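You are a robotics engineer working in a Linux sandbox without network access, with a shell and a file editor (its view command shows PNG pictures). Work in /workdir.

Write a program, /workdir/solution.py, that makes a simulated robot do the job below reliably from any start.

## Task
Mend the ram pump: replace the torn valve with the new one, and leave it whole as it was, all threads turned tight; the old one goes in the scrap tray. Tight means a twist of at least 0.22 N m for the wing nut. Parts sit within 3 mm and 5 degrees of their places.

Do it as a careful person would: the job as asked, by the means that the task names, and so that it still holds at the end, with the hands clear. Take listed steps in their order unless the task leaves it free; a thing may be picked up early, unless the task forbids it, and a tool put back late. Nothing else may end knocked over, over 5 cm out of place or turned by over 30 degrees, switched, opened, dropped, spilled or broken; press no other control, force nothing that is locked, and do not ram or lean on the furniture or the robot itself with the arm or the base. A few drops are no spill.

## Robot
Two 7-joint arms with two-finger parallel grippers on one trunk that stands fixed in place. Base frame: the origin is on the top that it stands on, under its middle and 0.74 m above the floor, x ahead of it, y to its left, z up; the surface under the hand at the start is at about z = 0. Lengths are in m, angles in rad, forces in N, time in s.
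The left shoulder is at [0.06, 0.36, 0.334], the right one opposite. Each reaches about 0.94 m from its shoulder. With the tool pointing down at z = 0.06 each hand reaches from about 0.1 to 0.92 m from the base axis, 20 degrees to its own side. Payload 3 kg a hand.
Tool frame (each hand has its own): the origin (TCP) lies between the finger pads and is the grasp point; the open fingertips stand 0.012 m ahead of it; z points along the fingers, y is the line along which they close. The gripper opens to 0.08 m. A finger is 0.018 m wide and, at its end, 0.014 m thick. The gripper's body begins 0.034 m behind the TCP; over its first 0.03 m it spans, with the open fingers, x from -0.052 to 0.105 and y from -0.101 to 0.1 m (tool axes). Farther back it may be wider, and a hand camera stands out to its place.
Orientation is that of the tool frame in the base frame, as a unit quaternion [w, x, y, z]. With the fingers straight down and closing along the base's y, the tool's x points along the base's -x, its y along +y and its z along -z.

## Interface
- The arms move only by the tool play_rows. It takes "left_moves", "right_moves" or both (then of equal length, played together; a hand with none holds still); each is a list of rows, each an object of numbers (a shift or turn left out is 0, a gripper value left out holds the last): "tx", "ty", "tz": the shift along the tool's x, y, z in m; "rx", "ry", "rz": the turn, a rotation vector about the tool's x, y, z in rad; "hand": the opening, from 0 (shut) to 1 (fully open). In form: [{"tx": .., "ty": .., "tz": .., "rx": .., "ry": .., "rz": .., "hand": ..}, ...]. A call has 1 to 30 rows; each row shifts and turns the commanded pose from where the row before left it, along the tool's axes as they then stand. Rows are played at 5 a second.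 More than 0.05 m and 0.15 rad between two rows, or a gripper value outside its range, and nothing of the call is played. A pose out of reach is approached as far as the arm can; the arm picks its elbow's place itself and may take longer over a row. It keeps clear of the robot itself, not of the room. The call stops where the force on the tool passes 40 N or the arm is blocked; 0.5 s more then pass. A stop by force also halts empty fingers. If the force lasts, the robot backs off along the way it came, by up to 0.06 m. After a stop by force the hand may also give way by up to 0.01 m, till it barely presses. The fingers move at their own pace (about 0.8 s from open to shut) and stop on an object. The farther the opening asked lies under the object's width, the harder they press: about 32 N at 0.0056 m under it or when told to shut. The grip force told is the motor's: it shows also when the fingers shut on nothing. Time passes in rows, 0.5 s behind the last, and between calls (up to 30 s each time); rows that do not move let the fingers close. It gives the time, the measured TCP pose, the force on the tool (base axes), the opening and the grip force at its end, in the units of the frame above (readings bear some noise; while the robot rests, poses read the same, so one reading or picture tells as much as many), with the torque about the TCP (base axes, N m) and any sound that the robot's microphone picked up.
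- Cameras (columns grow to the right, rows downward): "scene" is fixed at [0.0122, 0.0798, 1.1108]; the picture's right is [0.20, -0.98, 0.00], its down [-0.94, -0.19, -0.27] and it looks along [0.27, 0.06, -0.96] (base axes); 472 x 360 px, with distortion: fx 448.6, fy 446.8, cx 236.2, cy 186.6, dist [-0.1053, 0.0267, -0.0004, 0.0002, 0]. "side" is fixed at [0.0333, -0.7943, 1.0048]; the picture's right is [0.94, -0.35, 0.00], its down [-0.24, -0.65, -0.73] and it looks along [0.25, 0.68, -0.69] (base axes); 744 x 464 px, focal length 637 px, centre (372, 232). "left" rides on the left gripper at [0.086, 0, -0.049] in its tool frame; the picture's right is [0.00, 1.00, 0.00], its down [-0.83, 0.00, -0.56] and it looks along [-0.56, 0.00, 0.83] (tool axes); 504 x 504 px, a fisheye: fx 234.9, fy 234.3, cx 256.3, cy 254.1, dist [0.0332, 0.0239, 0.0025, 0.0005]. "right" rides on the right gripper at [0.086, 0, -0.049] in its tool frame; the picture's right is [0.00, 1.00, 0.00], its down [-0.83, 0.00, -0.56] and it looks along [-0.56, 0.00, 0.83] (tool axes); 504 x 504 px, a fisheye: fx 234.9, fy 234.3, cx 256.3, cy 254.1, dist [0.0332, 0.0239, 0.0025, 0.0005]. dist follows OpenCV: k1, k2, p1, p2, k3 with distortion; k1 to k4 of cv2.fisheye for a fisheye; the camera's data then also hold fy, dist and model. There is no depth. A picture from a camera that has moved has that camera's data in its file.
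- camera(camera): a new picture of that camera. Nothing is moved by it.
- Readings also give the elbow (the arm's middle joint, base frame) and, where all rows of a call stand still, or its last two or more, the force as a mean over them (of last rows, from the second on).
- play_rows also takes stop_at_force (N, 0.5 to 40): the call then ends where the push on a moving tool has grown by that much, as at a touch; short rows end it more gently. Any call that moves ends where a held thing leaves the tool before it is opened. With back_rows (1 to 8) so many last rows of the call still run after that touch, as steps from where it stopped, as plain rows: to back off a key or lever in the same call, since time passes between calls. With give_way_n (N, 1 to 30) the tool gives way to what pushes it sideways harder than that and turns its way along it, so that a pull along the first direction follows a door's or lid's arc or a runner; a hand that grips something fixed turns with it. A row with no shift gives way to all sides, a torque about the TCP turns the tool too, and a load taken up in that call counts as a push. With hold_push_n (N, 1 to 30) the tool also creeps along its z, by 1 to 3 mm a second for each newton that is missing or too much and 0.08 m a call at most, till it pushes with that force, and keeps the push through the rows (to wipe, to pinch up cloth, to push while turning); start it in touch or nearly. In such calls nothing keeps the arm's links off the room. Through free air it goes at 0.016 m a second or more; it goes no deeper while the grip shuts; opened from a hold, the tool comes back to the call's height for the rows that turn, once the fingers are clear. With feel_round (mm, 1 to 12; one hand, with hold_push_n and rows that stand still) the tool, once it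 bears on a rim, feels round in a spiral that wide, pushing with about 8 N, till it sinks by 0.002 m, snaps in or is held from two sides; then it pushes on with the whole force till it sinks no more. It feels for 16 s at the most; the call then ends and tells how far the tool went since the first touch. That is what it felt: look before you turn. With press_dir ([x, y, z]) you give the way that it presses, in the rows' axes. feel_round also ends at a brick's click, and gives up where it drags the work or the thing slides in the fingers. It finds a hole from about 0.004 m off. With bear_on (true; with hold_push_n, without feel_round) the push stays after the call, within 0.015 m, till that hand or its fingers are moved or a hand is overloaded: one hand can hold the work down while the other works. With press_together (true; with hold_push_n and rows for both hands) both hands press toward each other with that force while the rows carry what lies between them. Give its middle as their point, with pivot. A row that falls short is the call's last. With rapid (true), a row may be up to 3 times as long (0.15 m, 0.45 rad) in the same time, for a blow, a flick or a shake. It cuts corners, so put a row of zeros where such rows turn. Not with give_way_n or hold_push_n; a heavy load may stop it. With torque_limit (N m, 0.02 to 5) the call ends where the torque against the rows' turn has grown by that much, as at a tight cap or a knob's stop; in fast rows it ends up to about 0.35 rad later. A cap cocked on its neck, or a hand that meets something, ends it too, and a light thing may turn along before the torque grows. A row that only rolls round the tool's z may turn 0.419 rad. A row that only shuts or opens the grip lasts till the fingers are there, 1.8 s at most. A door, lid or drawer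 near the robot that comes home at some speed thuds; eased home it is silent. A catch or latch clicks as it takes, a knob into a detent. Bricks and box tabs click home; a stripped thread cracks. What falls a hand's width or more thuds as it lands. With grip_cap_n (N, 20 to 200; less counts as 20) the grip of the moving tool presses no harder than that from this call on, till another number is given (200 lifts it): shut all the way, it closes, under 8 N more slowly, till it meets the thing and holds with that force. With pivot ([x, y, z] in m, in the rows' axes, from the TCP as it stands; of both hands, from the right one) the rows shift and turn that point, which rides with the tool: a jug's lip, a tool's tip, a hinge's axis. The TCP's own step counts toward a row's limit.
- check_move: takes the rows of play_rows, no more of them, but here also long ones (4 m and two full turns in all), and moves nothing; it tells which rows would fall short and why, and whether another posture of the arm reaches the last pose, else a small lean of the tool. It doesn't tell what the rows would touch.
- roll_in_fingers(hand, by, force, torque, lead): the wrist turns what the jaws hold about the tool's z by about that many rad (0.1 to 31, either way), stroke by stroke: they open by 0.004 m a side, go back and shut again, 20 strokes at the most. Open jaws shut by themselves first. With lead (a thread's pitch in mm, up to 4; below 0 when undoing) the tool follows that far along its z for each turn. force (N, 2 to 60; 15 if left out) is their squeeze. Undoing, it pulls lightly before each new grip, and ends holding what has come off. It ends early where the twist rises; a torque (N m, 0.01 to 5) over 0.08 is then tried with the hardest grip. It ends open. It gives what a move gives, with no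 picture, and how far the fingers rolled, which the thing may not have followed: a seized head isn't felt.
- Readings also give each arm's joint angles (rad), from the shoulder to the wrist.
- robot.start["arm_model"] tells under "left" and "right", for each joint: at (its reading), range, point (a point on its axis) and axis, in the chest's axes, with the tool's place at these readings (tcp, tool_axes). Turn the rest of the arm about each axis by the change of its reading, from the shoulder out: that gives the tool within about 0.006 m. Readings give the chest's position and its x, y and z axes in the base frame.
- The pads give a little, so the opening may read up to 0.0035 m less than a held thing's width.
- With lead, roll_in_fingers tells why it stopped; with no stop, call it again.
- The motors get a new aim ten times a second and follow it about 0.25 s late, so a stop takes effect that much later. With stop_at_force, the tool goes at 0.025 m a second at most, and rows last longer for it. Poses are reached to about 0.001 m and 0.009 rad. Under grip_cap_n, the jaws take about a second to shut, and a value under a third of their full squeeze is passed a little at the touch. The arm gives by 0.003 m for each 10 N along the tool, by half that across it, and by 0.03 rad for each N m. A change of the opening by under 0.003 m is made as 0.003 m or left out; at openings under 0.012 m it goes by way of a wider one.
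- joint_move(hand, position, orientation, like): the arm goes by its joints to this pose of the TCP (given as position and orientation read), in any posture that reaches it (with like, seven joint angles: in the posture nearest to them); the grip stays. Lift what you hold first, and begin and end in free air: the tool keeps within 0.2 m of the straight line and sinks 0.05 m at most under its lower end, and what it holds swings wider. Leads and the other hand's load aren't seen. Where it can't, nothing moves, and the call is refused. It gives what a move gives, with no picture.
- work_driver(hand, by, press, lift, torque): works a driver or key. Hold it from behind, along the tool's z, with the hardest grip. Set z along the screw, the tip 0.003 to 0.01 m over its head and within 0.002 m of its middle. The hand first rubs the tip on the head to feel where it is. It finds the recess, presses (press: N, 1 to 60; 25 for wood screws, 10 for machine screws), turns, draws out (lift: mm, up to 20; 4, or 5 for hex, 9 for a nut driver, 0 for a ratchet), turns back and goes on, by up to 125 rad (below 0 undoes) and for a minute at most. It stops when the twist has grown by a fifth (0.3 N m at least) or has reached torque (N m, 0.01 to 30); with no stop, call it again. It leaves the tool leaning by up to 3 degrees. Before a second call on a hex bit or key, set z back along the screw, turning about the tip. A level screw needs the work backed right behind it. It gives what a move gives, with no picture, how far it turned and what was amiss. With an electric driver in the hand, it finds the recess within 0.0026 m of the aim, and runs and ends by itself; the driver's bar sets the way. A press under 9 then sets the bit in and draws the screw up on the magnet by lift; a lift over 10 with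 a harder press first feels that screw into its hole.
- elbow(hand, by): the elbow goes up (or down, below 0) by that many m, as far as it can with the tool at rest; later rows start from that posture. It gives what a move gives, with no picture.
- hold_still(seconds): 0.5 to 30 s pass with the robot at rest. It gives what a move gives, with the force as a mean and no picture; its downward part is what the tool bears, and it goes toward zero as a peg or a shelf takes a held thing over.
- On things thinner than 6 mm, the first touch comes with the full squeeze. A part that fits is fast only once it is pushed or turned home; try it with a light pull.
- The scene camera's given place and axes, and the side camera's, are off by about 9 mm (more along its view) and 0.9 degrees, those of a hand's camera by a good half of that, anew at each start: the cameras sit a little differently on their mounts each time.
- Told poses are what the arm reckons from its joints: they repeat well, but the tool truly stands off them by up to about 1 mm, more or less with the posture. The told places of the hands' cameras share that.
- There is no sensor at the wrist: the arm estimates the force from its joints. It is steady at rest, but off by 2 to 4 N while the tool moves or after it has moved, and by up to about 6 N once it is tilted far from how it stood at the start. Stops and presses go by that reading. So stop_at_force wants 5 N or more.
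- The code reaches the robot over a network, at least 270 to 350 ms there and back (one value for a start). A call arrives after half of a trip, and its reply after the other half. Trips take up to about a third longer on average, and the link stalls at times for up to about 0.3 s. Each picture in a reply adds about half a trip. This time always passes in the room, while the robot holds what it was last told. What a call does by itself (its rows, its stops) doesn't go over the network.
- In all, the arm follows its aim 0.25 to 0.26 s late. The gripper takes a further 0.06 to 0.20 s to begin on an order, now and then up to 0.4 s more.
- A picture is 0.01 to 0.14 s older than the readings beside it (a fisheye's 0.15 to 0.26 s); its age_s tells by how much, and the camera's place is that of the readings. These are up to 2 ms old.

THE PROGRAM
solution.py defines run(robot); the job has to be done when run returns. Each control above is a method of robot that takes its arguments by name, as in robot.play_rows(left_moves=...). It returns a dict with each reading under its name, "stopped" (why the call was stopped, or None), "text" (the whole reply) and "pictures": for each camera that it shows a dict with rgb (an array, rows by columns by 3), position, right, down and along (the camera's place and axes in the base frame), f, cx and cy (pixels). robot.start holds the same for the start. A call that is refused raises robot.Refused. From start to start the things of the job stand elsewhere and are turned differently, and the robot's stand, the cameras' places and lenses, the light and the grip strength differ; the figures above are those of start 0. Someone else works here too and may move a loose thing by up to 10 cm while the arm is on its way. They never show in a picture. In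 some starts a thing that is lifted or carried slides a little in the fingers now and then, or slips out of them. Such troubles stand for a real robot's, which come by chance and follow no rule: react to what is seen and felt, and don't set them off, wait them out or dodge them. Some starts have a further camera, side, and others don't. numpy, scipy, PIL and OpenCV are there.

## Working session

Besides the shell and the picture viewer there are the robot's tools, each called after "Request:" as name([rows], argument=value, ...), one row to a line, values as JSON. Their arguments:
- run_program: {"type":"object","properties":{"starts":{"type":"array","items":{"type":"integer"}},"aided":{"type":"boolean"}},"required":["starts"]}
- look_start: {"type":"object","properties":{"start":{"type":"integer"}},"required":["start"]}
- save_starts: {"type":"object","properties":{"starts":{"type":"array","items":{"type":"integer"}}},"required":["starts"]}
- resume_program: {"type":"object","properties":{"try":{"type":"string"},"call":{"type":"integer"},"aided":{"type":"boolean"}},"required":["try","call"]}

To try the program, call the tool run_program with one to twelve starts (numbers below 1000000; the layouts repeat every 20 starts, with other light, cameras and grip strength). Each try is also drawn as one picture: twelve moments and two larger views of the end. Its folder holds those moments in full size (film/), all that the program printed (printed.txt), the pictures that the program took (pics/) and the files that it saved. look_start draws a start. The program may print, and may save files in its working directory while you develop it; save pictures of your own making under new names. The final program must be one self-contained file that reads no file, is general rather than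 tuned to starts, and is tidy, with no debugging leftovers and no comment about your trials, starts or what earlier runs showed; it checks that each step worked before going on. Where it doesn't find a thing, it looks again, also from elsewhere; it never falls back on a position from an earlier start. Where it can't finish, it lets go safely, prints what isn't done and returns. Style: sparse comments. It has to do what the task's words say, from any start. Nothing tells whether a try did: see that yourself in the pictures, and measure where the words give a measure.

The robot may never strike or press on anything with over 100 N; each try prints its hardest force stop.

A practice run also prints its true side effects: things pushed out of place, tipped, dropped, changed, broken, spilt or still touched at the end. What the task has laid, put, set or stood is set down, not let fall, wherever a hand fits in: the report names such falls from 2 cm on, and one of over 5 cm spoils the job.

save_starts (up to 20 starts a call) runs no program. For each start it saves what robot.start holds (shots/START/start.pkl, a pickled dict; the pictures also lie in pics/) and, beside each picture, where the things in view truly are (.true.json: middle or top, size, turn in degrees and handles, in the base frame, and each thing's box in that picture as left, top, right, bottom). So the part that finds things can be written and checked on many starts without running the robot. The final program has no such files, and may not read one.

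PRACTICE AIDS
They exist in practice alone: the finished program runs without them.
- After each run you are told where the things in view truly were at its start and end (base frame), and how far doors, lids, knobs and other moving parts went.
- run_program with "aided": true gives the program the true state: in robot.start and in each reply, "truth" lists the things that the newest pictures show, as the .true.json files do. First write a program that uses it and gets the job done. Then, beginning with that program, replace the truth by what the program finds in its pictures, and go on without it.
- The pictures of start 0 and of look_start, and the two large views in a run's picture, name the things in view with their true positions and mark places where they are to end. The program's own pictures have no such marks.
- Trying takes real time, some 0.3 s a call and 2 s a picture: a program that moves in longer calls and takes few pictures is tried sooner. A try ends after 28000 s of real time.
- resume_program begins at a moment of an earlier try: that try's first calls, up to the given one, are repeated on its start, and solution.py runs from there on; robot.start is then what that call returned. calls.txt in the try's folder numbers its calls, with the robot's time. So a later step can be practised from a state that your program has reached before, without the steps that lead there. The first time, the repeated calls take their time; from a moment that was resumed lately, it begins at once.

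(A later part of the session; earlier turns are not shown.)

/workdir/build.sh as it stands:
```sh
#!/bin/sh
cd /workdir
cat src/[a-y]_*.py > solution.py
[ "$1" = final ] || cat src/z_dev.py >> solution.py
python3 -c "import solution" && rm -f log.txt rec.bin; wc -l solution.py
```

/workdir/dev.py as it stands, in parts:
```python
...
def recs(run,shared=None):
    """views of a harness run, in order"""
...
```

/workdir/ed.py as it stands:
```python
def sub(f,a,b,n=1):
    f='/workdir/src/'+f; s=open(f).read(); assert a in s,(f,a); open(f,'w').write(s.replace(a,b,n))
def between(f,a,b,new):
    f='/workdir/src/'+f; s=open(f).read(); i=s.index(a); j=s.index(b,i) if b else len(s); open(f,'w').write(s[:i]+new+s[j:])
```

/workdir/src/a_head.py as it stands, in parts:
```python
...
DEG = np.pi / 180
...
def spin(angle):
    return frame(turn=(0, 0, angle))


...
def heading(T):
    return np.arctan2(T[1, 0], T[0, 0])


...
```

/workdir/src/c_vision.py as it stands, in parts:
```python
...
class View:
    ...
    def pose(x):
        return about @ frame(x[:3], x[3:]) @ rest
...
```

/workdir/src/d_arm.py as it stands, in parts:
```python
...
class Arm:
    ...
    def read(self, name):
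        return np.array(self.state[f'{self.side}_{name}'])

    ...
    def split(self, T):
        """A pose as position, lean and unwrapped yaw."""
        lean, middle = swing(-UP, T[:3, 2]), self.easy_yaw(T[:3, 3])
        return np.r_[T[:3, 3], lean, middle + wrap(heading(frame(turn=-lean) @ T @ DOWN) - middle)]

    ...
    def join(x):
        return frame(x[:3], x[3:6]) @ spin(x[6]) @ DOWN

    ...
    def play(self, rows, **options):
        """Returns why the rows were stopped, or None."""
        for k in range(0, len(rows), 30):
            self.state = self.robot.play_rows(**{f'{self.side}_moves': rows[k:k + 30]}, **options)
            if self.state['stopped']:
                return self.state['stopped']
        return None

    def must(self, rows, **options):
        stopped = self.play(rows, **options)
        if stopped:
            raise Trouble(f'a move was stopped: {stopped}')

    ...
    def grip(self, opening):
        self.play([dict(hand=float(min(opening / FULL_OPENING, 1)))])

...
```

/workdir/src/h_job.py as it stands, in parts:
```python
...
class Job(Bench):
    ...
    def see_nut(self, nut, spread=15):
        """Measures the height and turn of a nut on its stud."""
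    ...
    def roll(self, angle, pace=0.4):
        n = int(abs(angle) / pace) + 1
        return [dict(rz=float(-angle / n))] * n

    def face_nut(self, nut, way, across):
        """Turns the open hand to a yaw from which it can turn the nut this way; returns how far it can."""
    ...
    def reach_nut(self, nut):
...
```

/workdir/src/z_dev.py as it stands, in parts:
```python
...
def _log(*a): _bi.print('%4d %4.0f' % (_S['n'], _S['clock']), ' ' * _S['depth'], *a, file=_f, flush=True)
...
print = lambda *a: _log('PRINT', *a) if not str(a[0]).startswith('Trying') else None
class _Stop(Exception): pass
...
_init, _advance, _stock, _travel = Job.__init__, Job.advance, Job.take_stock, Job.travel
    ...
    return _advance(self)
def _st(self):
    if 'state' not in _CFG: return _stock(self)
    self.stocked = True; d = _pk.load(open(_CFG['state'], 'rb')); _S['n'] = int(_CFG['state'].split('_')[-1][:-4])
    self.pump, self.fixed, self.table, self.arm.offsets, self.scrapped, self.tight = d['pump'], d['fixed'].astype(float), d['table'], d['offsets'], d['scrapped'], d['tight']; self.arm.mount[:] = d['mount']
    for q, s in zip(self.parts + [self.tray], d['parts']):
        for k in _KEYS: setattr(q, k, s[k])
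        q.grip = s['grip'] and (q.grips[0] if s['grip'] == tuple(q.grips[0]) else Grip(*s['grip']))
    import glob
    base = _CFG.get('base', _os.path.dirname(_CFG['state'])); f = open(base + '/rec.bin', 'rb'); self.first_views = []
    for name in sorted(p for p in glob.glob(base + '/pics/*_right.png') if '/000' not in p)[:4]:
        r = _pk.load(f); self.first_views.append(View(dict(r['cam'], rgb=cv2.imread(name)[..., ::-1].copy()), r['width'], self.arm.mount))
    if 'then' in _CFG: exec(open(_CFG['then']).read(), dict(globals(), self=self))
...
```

```bash
cd /workdir && ls runs/026_start120/state_8*; cat > then.py <<'E'
arm=self.arm
for nut in self.nuts:
    self.reach_nut(nut)
    for rep in range(3):
        room=self.face_nut(nut,-1,0); start=arm.split(arm.pose)[6]
        arm.grip(.025); arm.must(self.roll(-33*DEG)); m0=arm.read('moment')[2]
        out=[]; done=False
        for k in range(int((abs(room)+14*DEG)/(3*DEG))):
            st=arm.play(self.roll(-3*DEG)); m=arm.read('moment')[2]
            out.append('%.0f:%.2f/%.1f/%.0f%s'%((start-arm.split(arm.pose)[6])/DEG,m,arm.width*1e3,arm.read('grip_force'),'S' if st else ''))
            if m-m0>.9: done=True; break
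        _log('m0',m0,' '.join(out))
        turned=arm.split(arm.pose)[6]-start+47*DEG
        st=arm.play(self.roll(19*DEG)); _log('back',arm.read('moment')[2],arm.width,st)
        arm.grip(.056); nut.pose=nut.pose@spin(turned); self.face_nut(nut,-1,90*DEG); self.see_nut(nut)
        if done: break
raise _Stop()
E
echo '{"state":"/workdir/runs/026_start120/state_846.pkl","then":"/workdir/then.py"}' > cfg.json; python3 - <<'E'
from ed import *
sub('z_dev.py',"def _st(self):\n    if 'state' not in _CFG: return _stock(self)","def _st(self):\n    if 'state' not in _CFG: return _stock(self)")
E
./build.sh; awk '$1>=775 && $1<=812' runs/026_start129/log.txt | cut -c1-220; awk '$1>=915 && $1<=965' runs/026_start129/log.txt | cut -c1-220;  awk '$1>=540 && $1<=575' runs/026_start126/log.txt | cut -c1-200
```

```text
runs/026_start120/state_846.pkl
1594 solution.py
 783 1160   check_hold held(-0.1 0.2 17.8 lean 1.3 -0.3) q0.62 alt 0.63 held(0.4 0.3 17.5 lean 0.0 -0.2) ok w39.1 TRUE-est [3.8 1.5 3.7] tilt 0/0
 788 1167   . {'stop_at_force': 7} z218.1 F [-0.2, 0.3, 2.9] Mz 0.05 w 0.0391 stopped in row 7 TOUCH
 790 1168   check_hold held(-0.4 0.1 17.8 lean 1.2 -0.3) q0.65 alt 0.66 held(1.8 0.6 16.1 lean 0.3 -0.3) ok w39.1 TRUE-est [3.5 1.3 4.5] tilt 1/0
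 790 1168   lower_home off home [0.1 0.1 7.5] F[-0.3  0.2  2.9]
 790 1168   > screw wing nut
 792 1172    is_free True F[-0.2 -0.4  0.5]
 792 1172    !! TROUBLE in screw : a wing nut did not take the thread | q0.66 tool (269.1 124.5 218.4 y-158 t178.6) w 0.0391 [ 55  10  60 227 -11  76  86]
 792 1172  > recover 
 793 1175   . {'stop_at_force': 15} z249.7 F [-0.8, -0.9, -0.4] Mz -0.1 w 0.0391 
 795 1176   check_hold held(-0.8 0.1 17.8 lean 1.3 -0.3) q0.56 alt 0.56 held(-2.5 0.2 16.3 lean 2.3 -0.2) ok w39.1 TRUE-est [-0.7 -0.4  4. ] tilt 4/3
 795 1176  J [ 55   4  61 225  -6  83  82]
 795 1176  > fit wing nut
 801 1186   check_hold held(-0.8 0.0 17.8 lean 1.3 -0.3) q0.64 alt 0.64 held(-0.6 0.4 17.3 lean 1.4 -0.2) ok w39.1 TRUE-est [4.2 0.9 4.3] tilt 1/0
 806 1193   . {'stop_at_force': 7} z218.0 F [-0.7, -0.6, 2.4] Mz 0.01 w 0.0391 stopped in row 6 TOUCH
 808 1194   check_hold held(-0.7 0.1 17.8 lean 1.3 -0.2) q0.67 alt 0.67 held(-0.2 0.4 17.1 lean 2.2 -0.2) ok w39.1 TRUE-est [3.9 1.6 3.7] tilt 2/0
 808 1194   lower_home off home [ 0.6 -0.2  7.2] F[-0.9 -0.5  2.4]
 808 1194   > screw wing nut
 810 1199    is_free True F[-0.3 -1.   1.1]
 810 1199    !! TROUBLE in screw : a wing nut did not take the thread | q0.67 tool (269.7 124.8 217.2 y-158 t178.8) w 0.0391 [ 63   9  53 228  -8  75  84]
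 810 1199  > recover 
 811 1201   . {'stop_at_force': 15} z249.8 F [-0.4, -0.8, -0.1] Mz -0.09 w 0.0391 
 916 1349   check_hold held(-0.5 0.2 17.6 lean 1.1 -0.1) q0.64 alt 0.66 held(0.3 0.2 16.6 lean 0.2 -0.1) ok w39.1 TRUE-est [3.3 1.2 4.4] tilt 2/0
 921 1357   . {'stop_at_force': 7} z218.4 F [-1.0, -0.2, 3.2] Mz 0.07 w 0.0391 stopped in row 6 TOUCH
 923 1358   check_hold held(-0.5 0.2 17.6 lean 1.1 -0.1) q0.66 alt 0.68 held(1.1 0.4 16.6 lean -0.4 -0.1) ok w39.1 TRUE-est [3.3 1.9 4.1] tilt 2/0
 923 1358   lower_home off home [0.2 0.4 7.9] F[-0.8 -0.4  3. ]
 923 1358   > screw wing nut
 925 1362    is_free True F[-0.5 -0.5 -0.2]
 925 1362    !! TROUBLE in screw : a wing nut did not take the thread | q0.68 tool (270.1 125.0 218.4 y-159 t178.7) w 0.0391 [ 79   9  36 227  -6  76  83]
 925 1362  > recover 
 926 1365   . {'stop_at_force': 15} z250.5 F [0.0, -0.4, 0.3] Mz -0.01 w 0.0391 
 928 1366   check_hold held(3.5 0.1 15.3 lean -5.4 -0.1) q0.53 alt 0.58 held(0.3 -0.1 15.4 lean -5.4 -0.1) CROOKED w39.1 TRUE-est [2.3 0.4 1.9] tilt 3/4
 928 1366  J [ 79   4  37 225  -3  83  81]
 928 1366  > fit wing nut
 928 1366   > park wing nut
 929 1366    choose [ 480.  -345.    13.6   -0.    -0.     0.   -90. ] open 56 db 0.4
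 930 1366    choose [ 480.  -343.    14.2    5.4   -0.1    0.    90. ] open 56 db 1.1
 935 1377    check_hold held(3.3 0.0 15.4 lean -5.3 -0.1) q0.64 alt 0.67 held(-1.9 -1.0 17.4 lean 0.7 -0.2) CROOKED w39.1 TRUE-est [1.5 1.  1.3] tilt 2/1
 936 1381    . {'stop_at_force': 6} z19.7 F [-0.6, -0.6, 1.7] Mz 0.08 w 0.0391 
 937 1383    . {'stop_at_force': 6} z16.6 F [-0.7, -0.7, 1.6] Mz 0.09 w 0.0391 stopped in row 6 TOUCH
 941 1386    confirm wing nut q0.66 TRUE-est [ 0.4 -1.2  1.9] tilt 0/0
 941 1386   park (480.6 -342.8 -1.4 y180 t0.0)
 941 1386  J [ -24   24   25  264   13   26 -170]
 941 1386  > pick_up wing nut
 942 1386   choose [ 480.6 -342.8   13.6    0.    -0.     0.    89.8] open 56 db 0.0
 948 1392   confirm wing nut q0.62 TRUE-est [ 0.5 -0.7  1.9] tilt 0/0
 951 1395   confirm wing nut q0.65 TRUE-est [ 0.7 -1.1  1.9] tilt 0/0
 952 1400   . {'stop_at_force': 8} z15.7 F [-0.9, -0.6, 2.6] Mz 0.02 w 0.0561 
 954 1403   close_on w39.1 g36 F[-0.5 -0.8  1.9]
 957 1406   check_hold held(0.2 -0.0 15.1 lean -0.0 0.2) q0.66 alt 0.69 held(-3.1 -0.2 17.3 lean 2.7 0.1) ok w39.1 TRUE-est [ 0.1 -1.5  1.1] tilt 0/0
 957 1406  J [ -10   32   10  262  -15   20 -142]
 957 1406  > fit wing nut
 546  755   confirm new valve q0.84 TRUE-est [0.8 0.3 0.3] tilt 0/0
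 549  758   confirm new valve q0.86 TRUE-est [0.8 0.1 0.3] tilt 0/0
 550  763   . {'stop_at_force': 8} z21.3 F [-0.8, -0.6, 0.8] Mz 0.33 w 0.0361 
 555  769   close_on w12.2 g29 F[ 0.  -1.  -0.2]
 556  770   . {} z22.6 F [-0.5, -1.1, -1.0] Mz 0.28 w 0.0101 stopped in row 1 (right hand): the held thing left the tool
 556  770   !! TROUBLE in pick_up : a move was stopped: stopped in row 1 (right hand): the held thing left the tool; the commanded pose is now the measured one | q0.86 tool (284.2 -194.5 22.5 y-105 t1
 556  770  > recover 
 557  772   . {'stop_at_force': 15} z52.6 F [-0.3, 0.4, -2.5] Mz 0.05 w 0.0101 
 559  773   check_hold held(-5.9 0.0 20.9 lean 15.0 -0.3) q0.67 alt 0.69 held(-4.0 0.3 18.5 lean 17.7 -0.3) CROOKED w10.1 TRUE-est [ 0.7 -0.1  0.4] tilt 1/0
 559  773  J [ 13   8  46 291 -57  40 -16]
 559  773  > fit new valve
 559  773   > park new valve
 560  773    choose [ 390.  -375.    19.3    0.    -0.     0.    15. ] open 36 db 0.0
 561  773    choose [ 389.7 -375.1   21.6   -7.5   13.     0.    30. ] open 36 db 0.5
 567  782    check_hold held(-3.5 0.1 18.3 lean 17.1 -0.3) q0.69 alt 0.73 held(-3.4 -0.4 18.6 lean 17.1 -0.2) CROOKED w10.1 TRUE-est [ 1.4  0.4 -2.4] tilt 0/2
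 568  786    . {'stop_at_force': 6} z23.0 F [-0.7, -0.1, 0.0] Mz 0.14 w 0.0101 
 569  788    . {'stop_at_force': 6} z21.4 F [-0.5, 0.5, 0.0] Mz 0.13 w 0.0101 stopped in row 5 TOUCH
 573  792    confirm new valve q0.82 TRUE-est [ 0.2 -0.1  0.3] tilt 0/0
 573  792   park (389.8 -375.9 -0.2 y-45 t0.0)
 573  792  J [-18  12  16 274 -31  52 -24]
 573  792  > pick_up new valve
 574  792   choose [ 389.8 -375.9   19.3    0.    -0.     0.    30. ] open 36 db 0.1
```

Request:
resume_program(try="026_start120", call=846, aided=true)

```text
start 120: the program ran to its end; ended at 1544 s after 227 calls; force stops 0; side effects: none; picture: runs/027_start120/film.png
truly, at the start (base frame, m): new valve middle [0.263, 0.118, 0.011], turned -72.0 degrees; air dome middle [0.37, 0.12, 0.132], turned -90.0 degrees; yoke bar middle [0.37, 0.12, 0.187], turned -90.0 degrees; wing nut middle [0.37, 0.175, 0.202], turned -90.0 degrees; wing nut middle [0.37, 0.065, 0.202], turned -90.0 degrees; ram scrap top [0.316, -0.123, 0.004], turned -68.0 degrees; leaflet middle [0.551, 0.42, 0.133], turned -79.0 degrees; tin oiler middle [0.5, -0.08, 0.088], turned -86.0 degrees
truly, at the end (base frame, m): new valve middle [0.37, 0.12, 0.081], turned -141.0 degrees; air dome middle [0.37, 0.121, 0.132], turned -89.0 degrees; yoke bar middle [0.37, 0.12, 0.187], turned -89.0 degrees; wing nut middle [0.37, 0.175, 0.203], turned 43.0 degrees; wing nut middle [0.37, 0.065, 0.202], turned 80.0 degrees; torn valve middle [0.317, -0.123, 0.015], turned -79.0 degrees; ram scrap top [0.316, -0.123, 0.004], turned -68.0 degrees; leaflet middle [0.551, 0.42, 0.133], turned -79.0 degrees; tin oiler middle [0.5, -0.08, 0.088], turned -86.0 degrees; scrap tray middle [0.316, -0.123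, 0.014], turned -68.0 degrees
```

```bash
cd /workdir; cut -c1-1200 runs/027_start120/log.txt
```

```text
   0    0  J [  62   38   45  192  -21   87 -221]
 852 1283  see_nut h0.56 y99.1 q0.69 TRUE-est [0.2 0.4 0.2] tilt 0/0
 891 1328  m0 0.08 36:0.05/25.3/0 39:0.08/25.3/0 42:0.16/25.3/0 45:0.04/25.3/0 48:0.14/25.3/0 51:0.11/25.3/0 54:-0.11/25.3/1 57:-0.02/25.3/0 60:0.09/25.3/0 63:0.30/25.3/1 66:0.05/25.3/0 69:0.04/25.3/0 72:0.13/25.3/1 75:-0.12/25.3/1 78:-0.02/25.3/1 81:-0.09/25.3/1 84:0.17/25.3/0 87:0.05/25.3/1 90:0.05/25.3/1 93:-0.03/25.3/0 96:-0.10/25.3/0 99:-0.06/25.3/1 102:0.05/25.3/0 105:0.29/25.3/0 108:0.15/25.3/1 111:0.12/25.3/0 114:0.05/25.3/0 117:0.10/25.3/0 120:-0.07/25.3/1 123:-0.09/25.3/1 126:-0.06/25.3/1 129:-0.09/25.3/0 132:0.08/25.3/1 135:0.15/25.3/1
 892 1329  back 0.01 0.0253 None
 898 1336  see_nut h0.61 y11.5 q0.71 TRUE-est [0.2 0.4 0.1] tilt 0/0
 967 1413  m0 0.13 36:0.25/25.3/0 39:0.09/25.3/0 42:0.21/25.3/0 45:0.23/25.3/0 48:0.10/25.3/0 51:0.02/25.3/1 54:-0.10/25.3/0 57:0.07/25.3/1 60:0.00/25.3/0 63:0.10/25.3/0 66:-0.08/25.3/1 69:0.03/25.3/1 72:0.11/25.3/0 75:0.11/25.3/1 78:0.03/25.3/0 81:0.26/25.3/0 84:0.24/25.3/1 87:-0.14/25.3/0 90:0.19/25.3/0 93:0.23/25.3/1 96:0.18/25.3/1 99:0.23/25.3/1 102:0.06/25.3/0 105:0.14/25.3/1 108:0.22/25.3/0 111:0.10/25.3/1 114:0.12/25.3/0 117:0.08/25.3/0 120:0.16/25.3/1 123:0.05/25.3/1 126:-0.22/25.3/1 129:0.06/25.3/0 132:0.17/25.3/1 135:-0.05/25.3/0 138:0.07/25.3/0 141:0.23/25.3/0 144:0.14/25.3/1 147:0.07/25.3/0 150:-0.06/25.3/0 153:0.08/25.3/1 156:0.03/25.3/1 159:-0.01/25.3/0 162:0.04/25.3/1 165:0.18/25.3/0 168:0.13/25.3/0 171:0.07/25.3/0 174:0.11/25.3/0 177:0.21/25.3/0 180:0.22/25.3/1 183:0.11/25.3/1 186:0.14/25.3/0 189:0.01/25.3/1 192:0.17/25.3/1 195:0.15/25.3/0 198:0.11/25.3/0 201:0.38/25.3/1 204:0.16/25.3/1 207:-0.14/25.3/1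 210:0.02/25.3/1 213:0.20/25.3/0 216:0.15/25.3/0 219:0.14/25.3/0 222:0.05/25.3/1 225:0.10/25.3/1 228:0.19/25.3/0
 968 1414  back 0.05 0.0253 None
 974 1421  see_nut h-0.05 y-169.8 q0.72 TRUE-est [ 0.2  0.4 -0.2] tilt 0/0
1021 1478  m0 0.13 36:0.16/25.3/0 39:0.07/25.3/0 42:-0.21/25.3/0 45:0.10/25.3/0 48:0.21/25.3/1 51:0.10/25.3/0 54:0.03/25.3/1 57:0.06/25.3/1 60:0.03/25.3/1 63:0.04/23.5/3 66:0.08/24.9/0 69:0.14/24.9/0 72:0.07/24.9/0 75:-0.17/24.9/0 78:0.22/23.5/4 80:0.27/23.3/4 83:0.23/23.3/4 86:0.32/23.3/4 89:0.22/23.5/4 92:0.53/23.5/5 95:0.36/23.8/5 98:0.43/23.8/6 101:0.54/24.0/6 104:0.61/24.0/7 107:0.66/24.2/7 110:0.70/24.2/8 113:0.76/24.2/8 116:0.74/24.4/9 119:0.77/24.4/9 122:0.61/24.4/9 125:0.76/24.6/10 127:0.76/24.9/10 131:0.68/25.1/11 135:0.09/24.4/0 138:0.03/24.4/0 140:0.18/24.0/3 144:0.02/24.6/0 146:-0.11/25.3/0 150:-0.01/25.3/0 151:0.71/21.3/26 156:0.06/25.3/3 158:0.66/25.7/19 160:1.04/25.7/18
1022 1480  . {} z207.1 F [-2.8, -0.1, -0.5] Mz 0.12 w 0.0216 stopped in row 1 (right hand): the held thing left the tool
1022 1480  back 0.12 0.0216 stopped in row 1 (right hand): the held thing left the tool; the commanded pose is now the measured one
1027 1485  see_nut h-0.56 y79.6 q0.73 TRUE-est [0.2 0.4 0.3] tilt 0/0
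1033 1491  see_nut h0.64 y107.2 q0.65 TRUE-est [0.1 0.4 0.1] tilt 0/0
1044 1506  . {} z207.4 F [-1.0, 1.0, -1.5] Mz 0.32 w 0.0189 stopped in row 1 (right hand): the held thing left the tool
1060 1527  . {} z207.6 F [-1.3, 0.5, -0.1] Mz 0.86 w 0.0205 stopped in row 1 (right hand): the held thing left the tool
1066 1535  m0 0.13 36:-0.05/24.6/0 39:-0.06/24.6/0 42:-0.18/24.6/0 45:-0.18/24.6/0 48:0.15/25.3/3 50:0.32/18.9/16S 54:0.19/25.3/0 56:0.18/25.3/0 59:0.08/22.4/3 63:0.11/24.9/0 66:0.05/24.9/0 68:0.17/25.3/0 72:0.06/25.5/0 75:-0.07/25.5/0 76:0.62/19.6/18 81:0.11/24.9/0 84:0.15/25.3/2 86:0.30/21.6/22 90:0.15/25.3/0 92:0.06/25.5/0 94:0.50/25.7/16 97:0.86/20.5/22S 100:0.18/24.6/0 102:0.51/19.8/20 106:-0.06/25.3/0 109:0.35/24.4/11 111:0.93/24.4/12 113:1.06/24.6/12
1067 1536  back -0.1 0.0253 None
1073 1543  see_nut h0.73 y42.4 q0.72 TRUE-est [0.1 0.4 0. ] tilt 0/0
1073 1543  STOPPED by harness
1073 1543  END cpu 2
```

```bash
cd /workdir && cat > t19.py <<'E'
from dev import *
for run in ('026_start120',):
    R=recs(run)
    print([t for t in R[20][0]['truth'] if t['name'] in('wing nut','yoke bar')])
    for y in (.065,.175):
        out=[]
        for r,f in R:
            for t in r['truth'] or []:
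                if t['name']=='wing nut' and abs(t['centre'][1]-y)<.003 and abs(t['centre'][0]-.37)<.003 and 'see_nut' in r['stack']:
                    out.append('%d:%.1f/%s'%(r['n'],t['centre'][2]*1e3,t.get('turn',t.get('yaw'))))
        print(y,' '.join(out))
    print([(r['n'],t['centre'][2],t.get('tilt')) for r,f in R[-40::3] for t in r['truth'] if t['name']=='yoke bar'])
E
python3 t19.py; grep -h "see_nut" runs/026_start120/log.txt | awk '{printf "%s:%s/%s ",$1,$4,$5}'
```

```text
[{'name': 'yoke bar', 'centre': [0.37, 0.12, 0.187], 'size': [0.14, 0.03, 0.01], 'yaw': -90.0, 'tilt': 0, 'foot_top_z': [0.182, 0.192]}, {'name': 'wing nut', 'centre': [0.37, 0.175, 0.204], 'size': [0.04, 0.017, 0.021], 'yaw': -76.0, 'tilt': 0, 'foot_top_z': [0.193, 0.214]}, {'name': 'wing nut', 'centre': [0.37, 0.065, 0.202], 'size': [0.04, 0.017, 0.021], 'yaw': -90.0, 'tilt': 0, 'foot_top_z': [0.192, 0.213]}]
0.065 74:202.0/-90.0 86:202.0/-90.0 94:202.0/-90.0 102:202.0/-90.0 111:202.0/-90.0 120:202.0/-90.0 131:202.0/-90.0 139:202.0/-90.0 147:202.0/-90.0 158:202.0/-90.0 167:202.0/-90.0 178:202.0/-90.0 188:202.0/-90.0 213:202.0/-90.0 227:203.0/-30.0 235:203.0/99.0 243:204.0/-80.0 252:204.0/99.0 260:205.0/-81.0 270:206.0/100.0 279:206.0/-81.0 289:207.0/99.0 299:208.0/-81.0 309:208.0/98.0 318:209.0/-80.0 327:209.0/100.0 636:209.0/100.0 645:209.0/-81.0 653:208.0/99.0 661:207.0/-81.0 669:207.0/99.0 677:206.0/-81.0 685:206.0/99.0 694:205.0/-81.0 702:204.0/100.0 710:204.0/-81.0 718:203.0/99.0 756:203.0/99.0 767:203.0/99.0 775:203.0/99.0 783:203.0/99.0 791:203.0/99.0 800:203.0/99.0 809:203.0/99.0 820:203.0/99.0 829:203.0/99.0 837:203.0/99.0 846:203.0/99.0 852:203.0/99.0 864:203.0/10.0 870:203.0/10.0 882:203.0/10.0 888:203.0/10.0 902:202.0/-171.0 908:202.0/-171.0 921:202.0/-171.0 927:202.0/-171.0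 939:202.0/-177.0 945:202.0/-177.0 959:202.0/-177.0 965:202.0/-177.0 979:202.0/-179.0 985:202.0/-179.0 999:202.0/-179.0 1005:202.0/-179.0 1020:202.0/178.0 1026:202.0/178.0 1038:202.0/178.0 1044:202.0/178.0 1057:202.0/176.0 1063:202.0/176.0 1077:202.0/176.0 1084:202.0/176.0 1098:202.0/173.0 1104:202.0/173.0 1119:202.0/173.0 1125:202.0/173.0 1138:202.0/171.0 1144:202.0/171.0 1159:202.0/171.0
0.175 74:202.0/-90.0 86:203.0/-29.0 94:203.0/105.0 102:204.0/-76.0 111:204.0/105.0 120:205.0/-74.0 131:206.0/106.0 139:206.0/-75.0 147:207.0/104.0 158:208.0/-75.0 167:208.0/103.0 178:209.0/-76.0 188:209.0/105.0 756:209.0/105.0 767:209.0/-74.0 775:208.0/106.0 783:207.0/-74.0 791:207.0/106.0 800:206.0/-76.0 809:206.0/106.0 820:205.0/-75.0 829:204.0/106.0 837:204.0/-74.0 846:203.0/105.0 852:203.0/105.0 864:203.0/105.0 870:203.0/105.0 882:203.0/16.0 888:203.0/16.0 902:203.0/16.0 908:203.0/16.0 921:203.0/-34.0 927:203.0/-34.0 939:203.0/-34.0 945:203.0/-34.0 959:203.0/-45.0 965:203.0/-45.0 979:203.0/-45.0 985:203.0/-45.0 999:203.0/-51.0 1005:203.0/-51.0 1020:203.0/-51.0 1026:203.0/-51.0 1038:203.0/-56.0 1044:203.0/-56.0 1057:203.0/-56.0 1063:203.0/-56.0 1077:203.0/-67.0 1084:203.0/-67.0 1098:203.0/-67.0 1104:203.0/-67.0 1119:203.0/-76.0 1125:203.0/-76.0 1138:203.0/-76.0 1144:203.0/-76.0 1159:203.0/-84.0
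[(820, 0.187, 0), (846, 0.187, 0), (870, 0.187, 0), (902, 0.187, 0), (927, 0.187, 0), (959, 0.187, 0), (985, 0.187, 0), (1020, 0.187, 0), (1044, 0.187, 0), (1077, 0.187, 0), (1104, 0.187, 0), (1138, 0.187, 0), (1165, 0.187, 0), (1177, 0.187, 0)]
74:h-0.00/y-90.6 86:h0.47/y-29.4 94:h0.84/y106.2 102:h1.22/y-75.5 111:h2.06/y105.1 120:h2.62/y-74.8 131:h3.20/y106.2 139:h3.98/y-75.0 147:h4.46/y104.7 158:h5.27/y-73.7 167:h6.09/y103.7 178:h6.43/y-75.4 188:h6.82/y106.2 213:h-0.17/y-90.4 227:h0.46/y-30.1 235:h1.02/y98.8 243:h1.49/y-79.9 252:h2.32/y99.4 260:h2.90/y-81.6 270:h3.57/y99.8 279:h3.98/y-81.1 289:h4.58/y98.7 299:h5.17/y-80.0 309:h6.06/y98.0 318:h6.59/y-80.9 327:h7.26/y99.3 636:h7.25/y100.2 645:h6.43/y-80.6 653:h5.78/y99.1 661:h5.33/y-81.0 669:h4.65/y98.0 677:h3.88/y-81.1 685:h3.37/y99.2 694:h2.76/y-81.6 702:h2.07/y99.3 710:h1.35/y-81.3 718:h0.91/y98.6 756:h7.23/y104.1 767:h6.97/y-74.9 775:h6.09/y105.2 783:h5.52/y-75.3 791:h4.79/y105.7 800:h4.17/y-77.2 809:h3.20/y106.3 820:h2.91/y-75.6 829:h2.30/y104.5 837:h1.45/y-74.7 846:h0.95/y104.7 852:h0.72/y98.8 864:h0.47/y8.5 870:h0.53/y105.4 882:h0.50/y15.9 888:h0.28/y9.5 902:h0.01/y-171.9 908:h0.55/y15.8 921:h0.78/y-35.2 927:h-0.03/y-171.2 939:h-0.01/y-177.8 945:h0.18/y-34.4 959:h0.47/y-44.3 965:h-0.23/y-177.1 979:h-0.14/y179.9 985:h-0.05/y-44.7 999:h0.71/y-50.2 1005:h-0.19/y179.9 1020:h0.26/y176.7 1026:h0.08/y-51.7 1038:h0.70/y-56.8 1044:h0.08/y177.9 1057:h0.01/y175.7 1063:h0.30/y-55.9 1077:h0.34/y-66.9 1084:h-0.14/y176.4 1098:h0.10/y172.0 1104:h0.55/y-68.5 1119:h0.52/y-75.8 1125:h0.25/y173.5 1138:h0.16/y169.7 1144:h0.31/y-75.7 1159:h0.41/y-83.4 
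```

```bash
cd /workdir && ls runs/026_start120/state_[0-9][0-9].pkl; cat > then.py <<'E'
arm=self.arm
def probe(nut,way,n,lim,arm=arm,self=self,step=3):
    room=self.face_nut(nut,way,0); start=arm.split(arm.pose)[6]
    arm.grip(.025); arm.must(self.roll(way*36*DEG)); m0=arm.read('moment')[2]
    out=[]; hi=0
    for k in range(min(n//step+4,int((abs(room)+11*DEG)/(step*DEG)))):
        st=arm.play(self.roll(way*step*DEG)); m=-way*(arm.read('moment')[2])
        out.append('%.0f:%.2f/%.0f%s'%((arm.split(arm.pose)[6]-start)/DEG-way*47+heading(nut.pose)/DEG,m,arm.read('grip_force'),'S' if st else ''))
        hi=hi+1 if m>lim else 0
        if hi>=2: break
    _log('way',way,' '.join(out))
    turned=arm.split(arm.pose)[6]-start-way*47*DEG
    st=arm.play(self.roll(-way*19*DEG)); arm.grip(.056); nut.pose=nut.pose@spin(turned); self.face_nut(nut,-1,90*DEG); self.see_nut(nut)
    _log([(t['yaw'],t['foot_top_z']) for t in _S['now'] if t['name']=='wing nut'])
    return hi>=2
for nut in self.nuts:
    self.reach_nut(nut)
    probe(nut,-1,150,.45); probe(nut,1,75,1.2); probe(nut,-1,150,.45) or probe(nut,-1,150,.45)
raise _Stop()
E
echo '{"state":"/workdir/runs/026_start120/state_68.pkl","then":"/workdir/then.py"}' > cfg.json; sed -n 66,72p runs/026_start120/calls.txt
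```

```text
runs/026_start120/state_67.pkl
66 99.6 s play_rows
67 100.0 s camera
68 105.4 s play_rows
69 107.4 s joint_move
70 108.9 s play_rows
71 109.4 s check_move
72 115.8 s play_rows
```

```bash
cd /workdir && echo '{"state":"/workdir/runs/026_start120/state_67.pkl","then":"/workdir/then.py"}' > cfg.json
```

```text
(no output)
```

Request:
resume_program(try="026_start120", call=69, aided=true)

```text
start 120: the program ran to its end; ended at 372 s after 217 calls; force stops 0; side effects: none; picture: runs/028_start120/film.png
truly, at the start (base frame, m): new valve middle [0.263, 0.118, 0.011], turned -72.0 degrees; air dome middle [0.37, 0.12, 0.132], turned -90.0 degrees; yoke bar middle [0.37, 0.12, 0.187], turned -90.0 degrees; wing nut middle [0.37, 0.175, 0.202], turned -90.0 degrees; wing nut middle [0.37, 0.065, 0.202], turned -90.0 degrees; ram scrap top [0.316, -0.123, 0.004], turned -68.0 degrees; leaflet middle [0.551, 0.42, 0.133], turned -79.0 degrees; tin oiler middle [0.5, -0.08, 0.088], turned -86.0 degrees
truly, at the end (base frame, m): new valve middle [0.263, 0.118, 0.011], turned -72.0 degrees; air dome middle [0.37, 0.12, 0.132], turned -90.0 degrees; yoke bar middle [0.37, 0.12, 0.187], turned -90.0 degrees; wing nut middle [0.37, 0.175, 0.202], turned -101.0 degrees; wing nut middle [0.37, 0.065, 0.202], turned -127.0 degrees; ram scrap top [0.316, -0.123, 0.004], turned -68.0 degrees; leaflet middle [0.551, 0.42, 0.133], turned -79.0 degrees; tin oiler middle [0.5, -0.08, 0.088], turned -86.0 degrees; scrap tray middle [0.316, -0.123, 0.014], turned -68.0 degrees
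```

```bash
cd /workdir; cut -c1-900 runs/028_start120/log.txt
```

```text
   0    0  J [ 41 -56  12 228   6 141  51]
  72  117  see_nut h0.12 y-89.8 q0.70 TRUE-est [ 0.2  0.4 -0.4] tilt 0/0
  94  145  way -1 -82:0.06/0 -84:0.22/0 -88:-0.05/0 -91:0.17/2 -94:0.32/1 -96:0.05/2 -99:0.15/2 -103:0.02/0 -106:0.13/0 -108:0.02/0 -112:-0.16/0 -114:0.06/1 -117:0.32/9 -120:0.40/9 -123:0.53/9 -126:0.51/9
 100  152  see_nut h-0.08 y-128.2 q0.74 TRUE-est [ 0.2  0.4 -0.2] tilt 0/0
 100  152  [(-90.0, [0.192, 0.213]), (-127.0, [0.192, 0.213])]
 133  192  way 1 -136:-0.03/0 -133:0.03/0 -130:-0.22/0 -127:0.10/1 -124:0.01/0 -121:-0.20/0 -118:-0.02/0 -115:-0.02/0 -112:-0.10/0 -109:-0.02/0 -106:-0.05/0 -103:-0.03/0 -100:0.01/0 -97:-0.23/0 -94:-0.08/0 -91:-0.08/1 -88:0.06/1 -85:0.02/1 -82:0.03/1 -79:-0.04/1 -76:0.05/2 -73:0.17/1 -70:0.02/2 -68:0.11/1 -64:0.12/1 -61:-0.05/1 -58:0.04/1 -55:0.01/1 -52:-0.01/0
 139  199  see_nut h0.36 y-51.7 q0.69 TRUE-est [0.2 0.4 0.4] tilt 0/0
 139  199  [(-90.0, [0.192, 0.213]), (-52.0, [0.192, 0.213])]
 172  239  way -1 -44:0.18/0 -47:0.01/0 -50:0.07/0 -53:0.01/1 -56:0.05/0 -59:0.13/0 -62:0.24/1 -65:-0.05/0 -68:0.06/0 -71:0.03/0 -74:0.08/1 -77:0.18/1 -79:0.09/2 -83:0.09/0 -86:0.09/1 -89:0.08/2 -91:0.24/2 -94:0.34/2 -98:0.24/2 -101:0.10/0 -104:0.13/0 -107:0.38/4 -110:0.13/0 -113:0.30/6 -115:0.34/5 -118:0.32/5 -121:0.42/6 -124:0.51/6 -127:0.49/6
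 178  246  see_nut h0.10 y-127.2 q0.73 TRUE-est [ 0.2  0.4 -0.4] tilt 0/0
 178  246  [(-90.0, [0.192, 0.213]), (-127.0, [0.192, 0.213])]
 184  252  see_nut h-0.24 y-90.2 q0.70 TRUE-est [0.1 0.4 1. ] tilt 0/0
 200  273  way -1 -82:0.18/0 -85:0.09/0 -88:-0.05/0 -91:-0.14/0 -94:0.18/7 -96:0.30/7 -99:0.33/7 -102:0.42/7 -105:0.37/7 -108:0.58/8 -111:0.59/7
 206  280  see_nut h0.11 y-112.1 q0.74 TRUE-est [ 0.1  0.4 -0.4] tilt 0/0
 206  280  [(-110.0, [0.192, 0.213]), (-127.0, [0.192, 0.213])]
 239  320  way 1 -120:-0.20/0 -117:-0.21/0 -114:-0.24/0 -111:-0.15/0 -108:0.27/10 -105:0.43/9 -103:0.34/9 -99:0.31/10 -96:0.20/9 -93:0.24/9 -90:0.22/9 -87:0.18/8 -84:0.28/8 -81:0.31/7 -78:0.19/7 -75:0.12/7 -72:0.06/7 -69:0.09/6 -66:-0.01/0 -63:-0.09/1 -60:-0.10/0 -57:0.23/2 -54:-0.00/2 -51:0.04/2 -48:-0.10/2 -45:-0.01/1 -42:-0.03/2 -39:-0.01/2 -36:0.01/2
 245  326  see_nut h0.63 y-36.7 q0.71 TRUE-est [0.1 0.4 0.1] tilt 0/0
 245  326  [(-36.0, [0.192, 0.213]), (-127.0, [0.192, 0.213])]
 270  355  . {} z207.5 F [0.9, 0.5, 0.1] Mz 0.23 w 0.0229 stopped in row 1 (right hand): the held thing left the tool
 278  364  way -1 -29:0.13/0 -32:-0.15/0 -35:0.05/0 -38:0.10/0 -41:0.14/1 -44:0.13/2 -47:0.27/1 -50:0.27/2 -53:0.31/2 -56:0.17/2 -59:0.23/2 -62:0.32/3 -65:0.14/2 -68:0.18/3 -70:0.33/3 -74:0.19/3 -77:0.36/3 -77:0.23/6S -80:0.04/0 -83:0.15/7 -86:0.32/6 -89:0.38/6 -92:0.45/6 -95:0.45/7 -98:0.47/7 -101:0.54/6
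 284  371  see_nut h0.31 y-101.5 q0.73 TRUE-est [ 0.1  0.4 -0.6] tilt 0/0
 284  371  [(-101.0, [0.192, 0.213]), (-127.0, [0.192, 0.213])]
 284  371  STOPPED by harness
 284  371  END cpu 2
```

```bash
cd /workdir && ls runs/026_start120/state_* | sed 's/.*state_//' | sort -n | tr '\n' ' '; python3 - <<'E'
s=open('then.py').read()
s=s[:s.index("for nut in self.nuts")]+"""
nut=[n for n in self.nuts if n.on_pump][0]
self.reach_nut(nut)
for k in range(3):
    if probe(nut,-1,200,.5): break
probe(nut,1,60,1.2); probe(nut,-1,150,.5)
raise _Stop()
"""
open('then.py','w').write(s)
E
grep -n "> take_off\|> pick_up" runs/026_start120/log.txt
```

```text
67.pkl 195.pkl 208.pkl 334.pkl 347.pkl 359.pkl 371.pkl 387.pkl 400.pkl 414.pkl 448.pkl 467.pkl 481.pkl 500.pkl 520.pkl 540.pkl 558.pkl 575.pkl 595.pkl 614.pkl 718.pkl 735.pkl 846.pkl 1079.pkl 1159.pkl 11:  69  107  > take_off wing nut
53: 208  319  > take_off wing nut
96: 347  531  > take_off yoke
109: 371  570  > take_off air dome
122: 400  616  > take_off torn valve
136: 448  684  > pick_up new valve
155: 481  733  > pick_up new valve
170: 520  784  > pick_up air dome
185: 558  841  > pick_up yoke
200: 595  895  > pick_up wing nut
237: 718 1079  > pick_up wing nut
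```

```bash
cd /workdir && echo '{"state":"/workdir/runs/026_start120/state_208.pkl","then":"/workdir/then.py"}' > cfg.json
```

```text
(no output)
```

Request:
resume_program(try="026_start120", call=208, aided=true)

```text
start 120: the program ran to its end; ended at 512 s after 162 calls; force stops 0; side effects: none; picture: runs/029_start120/film.png
truly, at the start (base frame, m): new valve middle [0.263, 0.118, 0.011], turned -72.0 degrees; air dome middle [0.37, 0.12, 0.132], turned -90.0 degrees; yoke bar middle [0.37, 0.12, 0.187], turned -90.0 degrees; wing nut middle [0.37, 0.175, 0.202], turned -90.0 degrees; wing nut middle [0.37, 0.065, 0.202], turned -90.0 degrees; ram scrap top [0.316, -0.123, 0.004], turned -68.0 degrees; leaflet middle [0.551, 0.42, 0.133], turned -79.0 degrees; tin oiler middle [0.5, -0.08, 0.088], turned -86.0 degrees
truly, at the end (base frame, m): new valve middle [0.263, 0.118, 0.011], turned -72.0 degrees; air dome middle [0.37, 0.12, 0.132], turned -90.0 degrees; yoke bar middle [0.37, 0.12, 0.187], turned -90.0 degrees; wing nut middle [0.51, -0.24, 0.011], turned 149.0 degrees; wing nut middle [0.37, 0.065, 0.202], turned 106.0 degrees; ram scrap top [0.316, -0.123, 0.004], turned -68.0 degrees; tin oiler middle [0.5, -0.08, 0.088], turned -86.0 degrees; scrap tray middle [0.316, -0.123, 0.014], turned -68.0 degrees; leaflet middle [0.551, 0.42, 0.133], turned -79.0 degrees
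```

```bash
cd /workdir && echo '{"state":"/workdir/runs/026_start120/state_718.pkl","then":"/workdir/then.py"}' > cfg.json
```

```text
(no output)
```

Request:
resume_program(try="026_start120", call=718, aided=true)

```text
start 120: the program ran to its end; ended at 1822 s after 491 calls; force stops 2, the hardest at 46 N; side effects: none; picture: runs/030_start120/film.png
truly, at the start (base frame, m): new valve middle [0.263, 0.118, 0.011], turned -72.0 degrees; air dome middle [0.37, 0.12, 0.132], turned -90.0 degrees; yoke bar middle [0.37, 0.12, 0.187], turned -90.0 degrees; wing nut middle [0.37, 0.175, 0.202], turned -90.0 degrees; wing nut middle [0.37, 0.065, 0.202], turned -90.0 degrees; ram scrap top [0.316, -0.123, 0.004], turned -68.0 degrees; leaflet middle [0.551, 0.42, 0.133], turned -79.0 degrees; tin oiler middle [0.5, -0.08, 0.088], turned -86.0 degrees
truly, at the end (base frame, m): new valve middle [0.369, 0.12, 0.081], turned -119.0 degrees; air dome middle [0.634, 0.12, 0.031], turned 155.0 degrees; yoke bar middle [0.661, -0.239, 0.005], turned -120.0 degrees; wing nut middle [0.37, 0.175, 0.202], turned -76.0 degrees; wing nut middle [0.37, 0.065, 0.202], turned -82.0 degrees; torn valve middle [0.317, -0.124, 0.015], turned -85.0 degrees; ram scrap top [0.316, -0.123, 0.004], turned -68.0 degrees; tin oiler middle [0.5, -0.08, 0.088], turned -86.0 degrees; scrap tray middle [0.316, -0.123, 0.014], turned -68.0 degrees
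```

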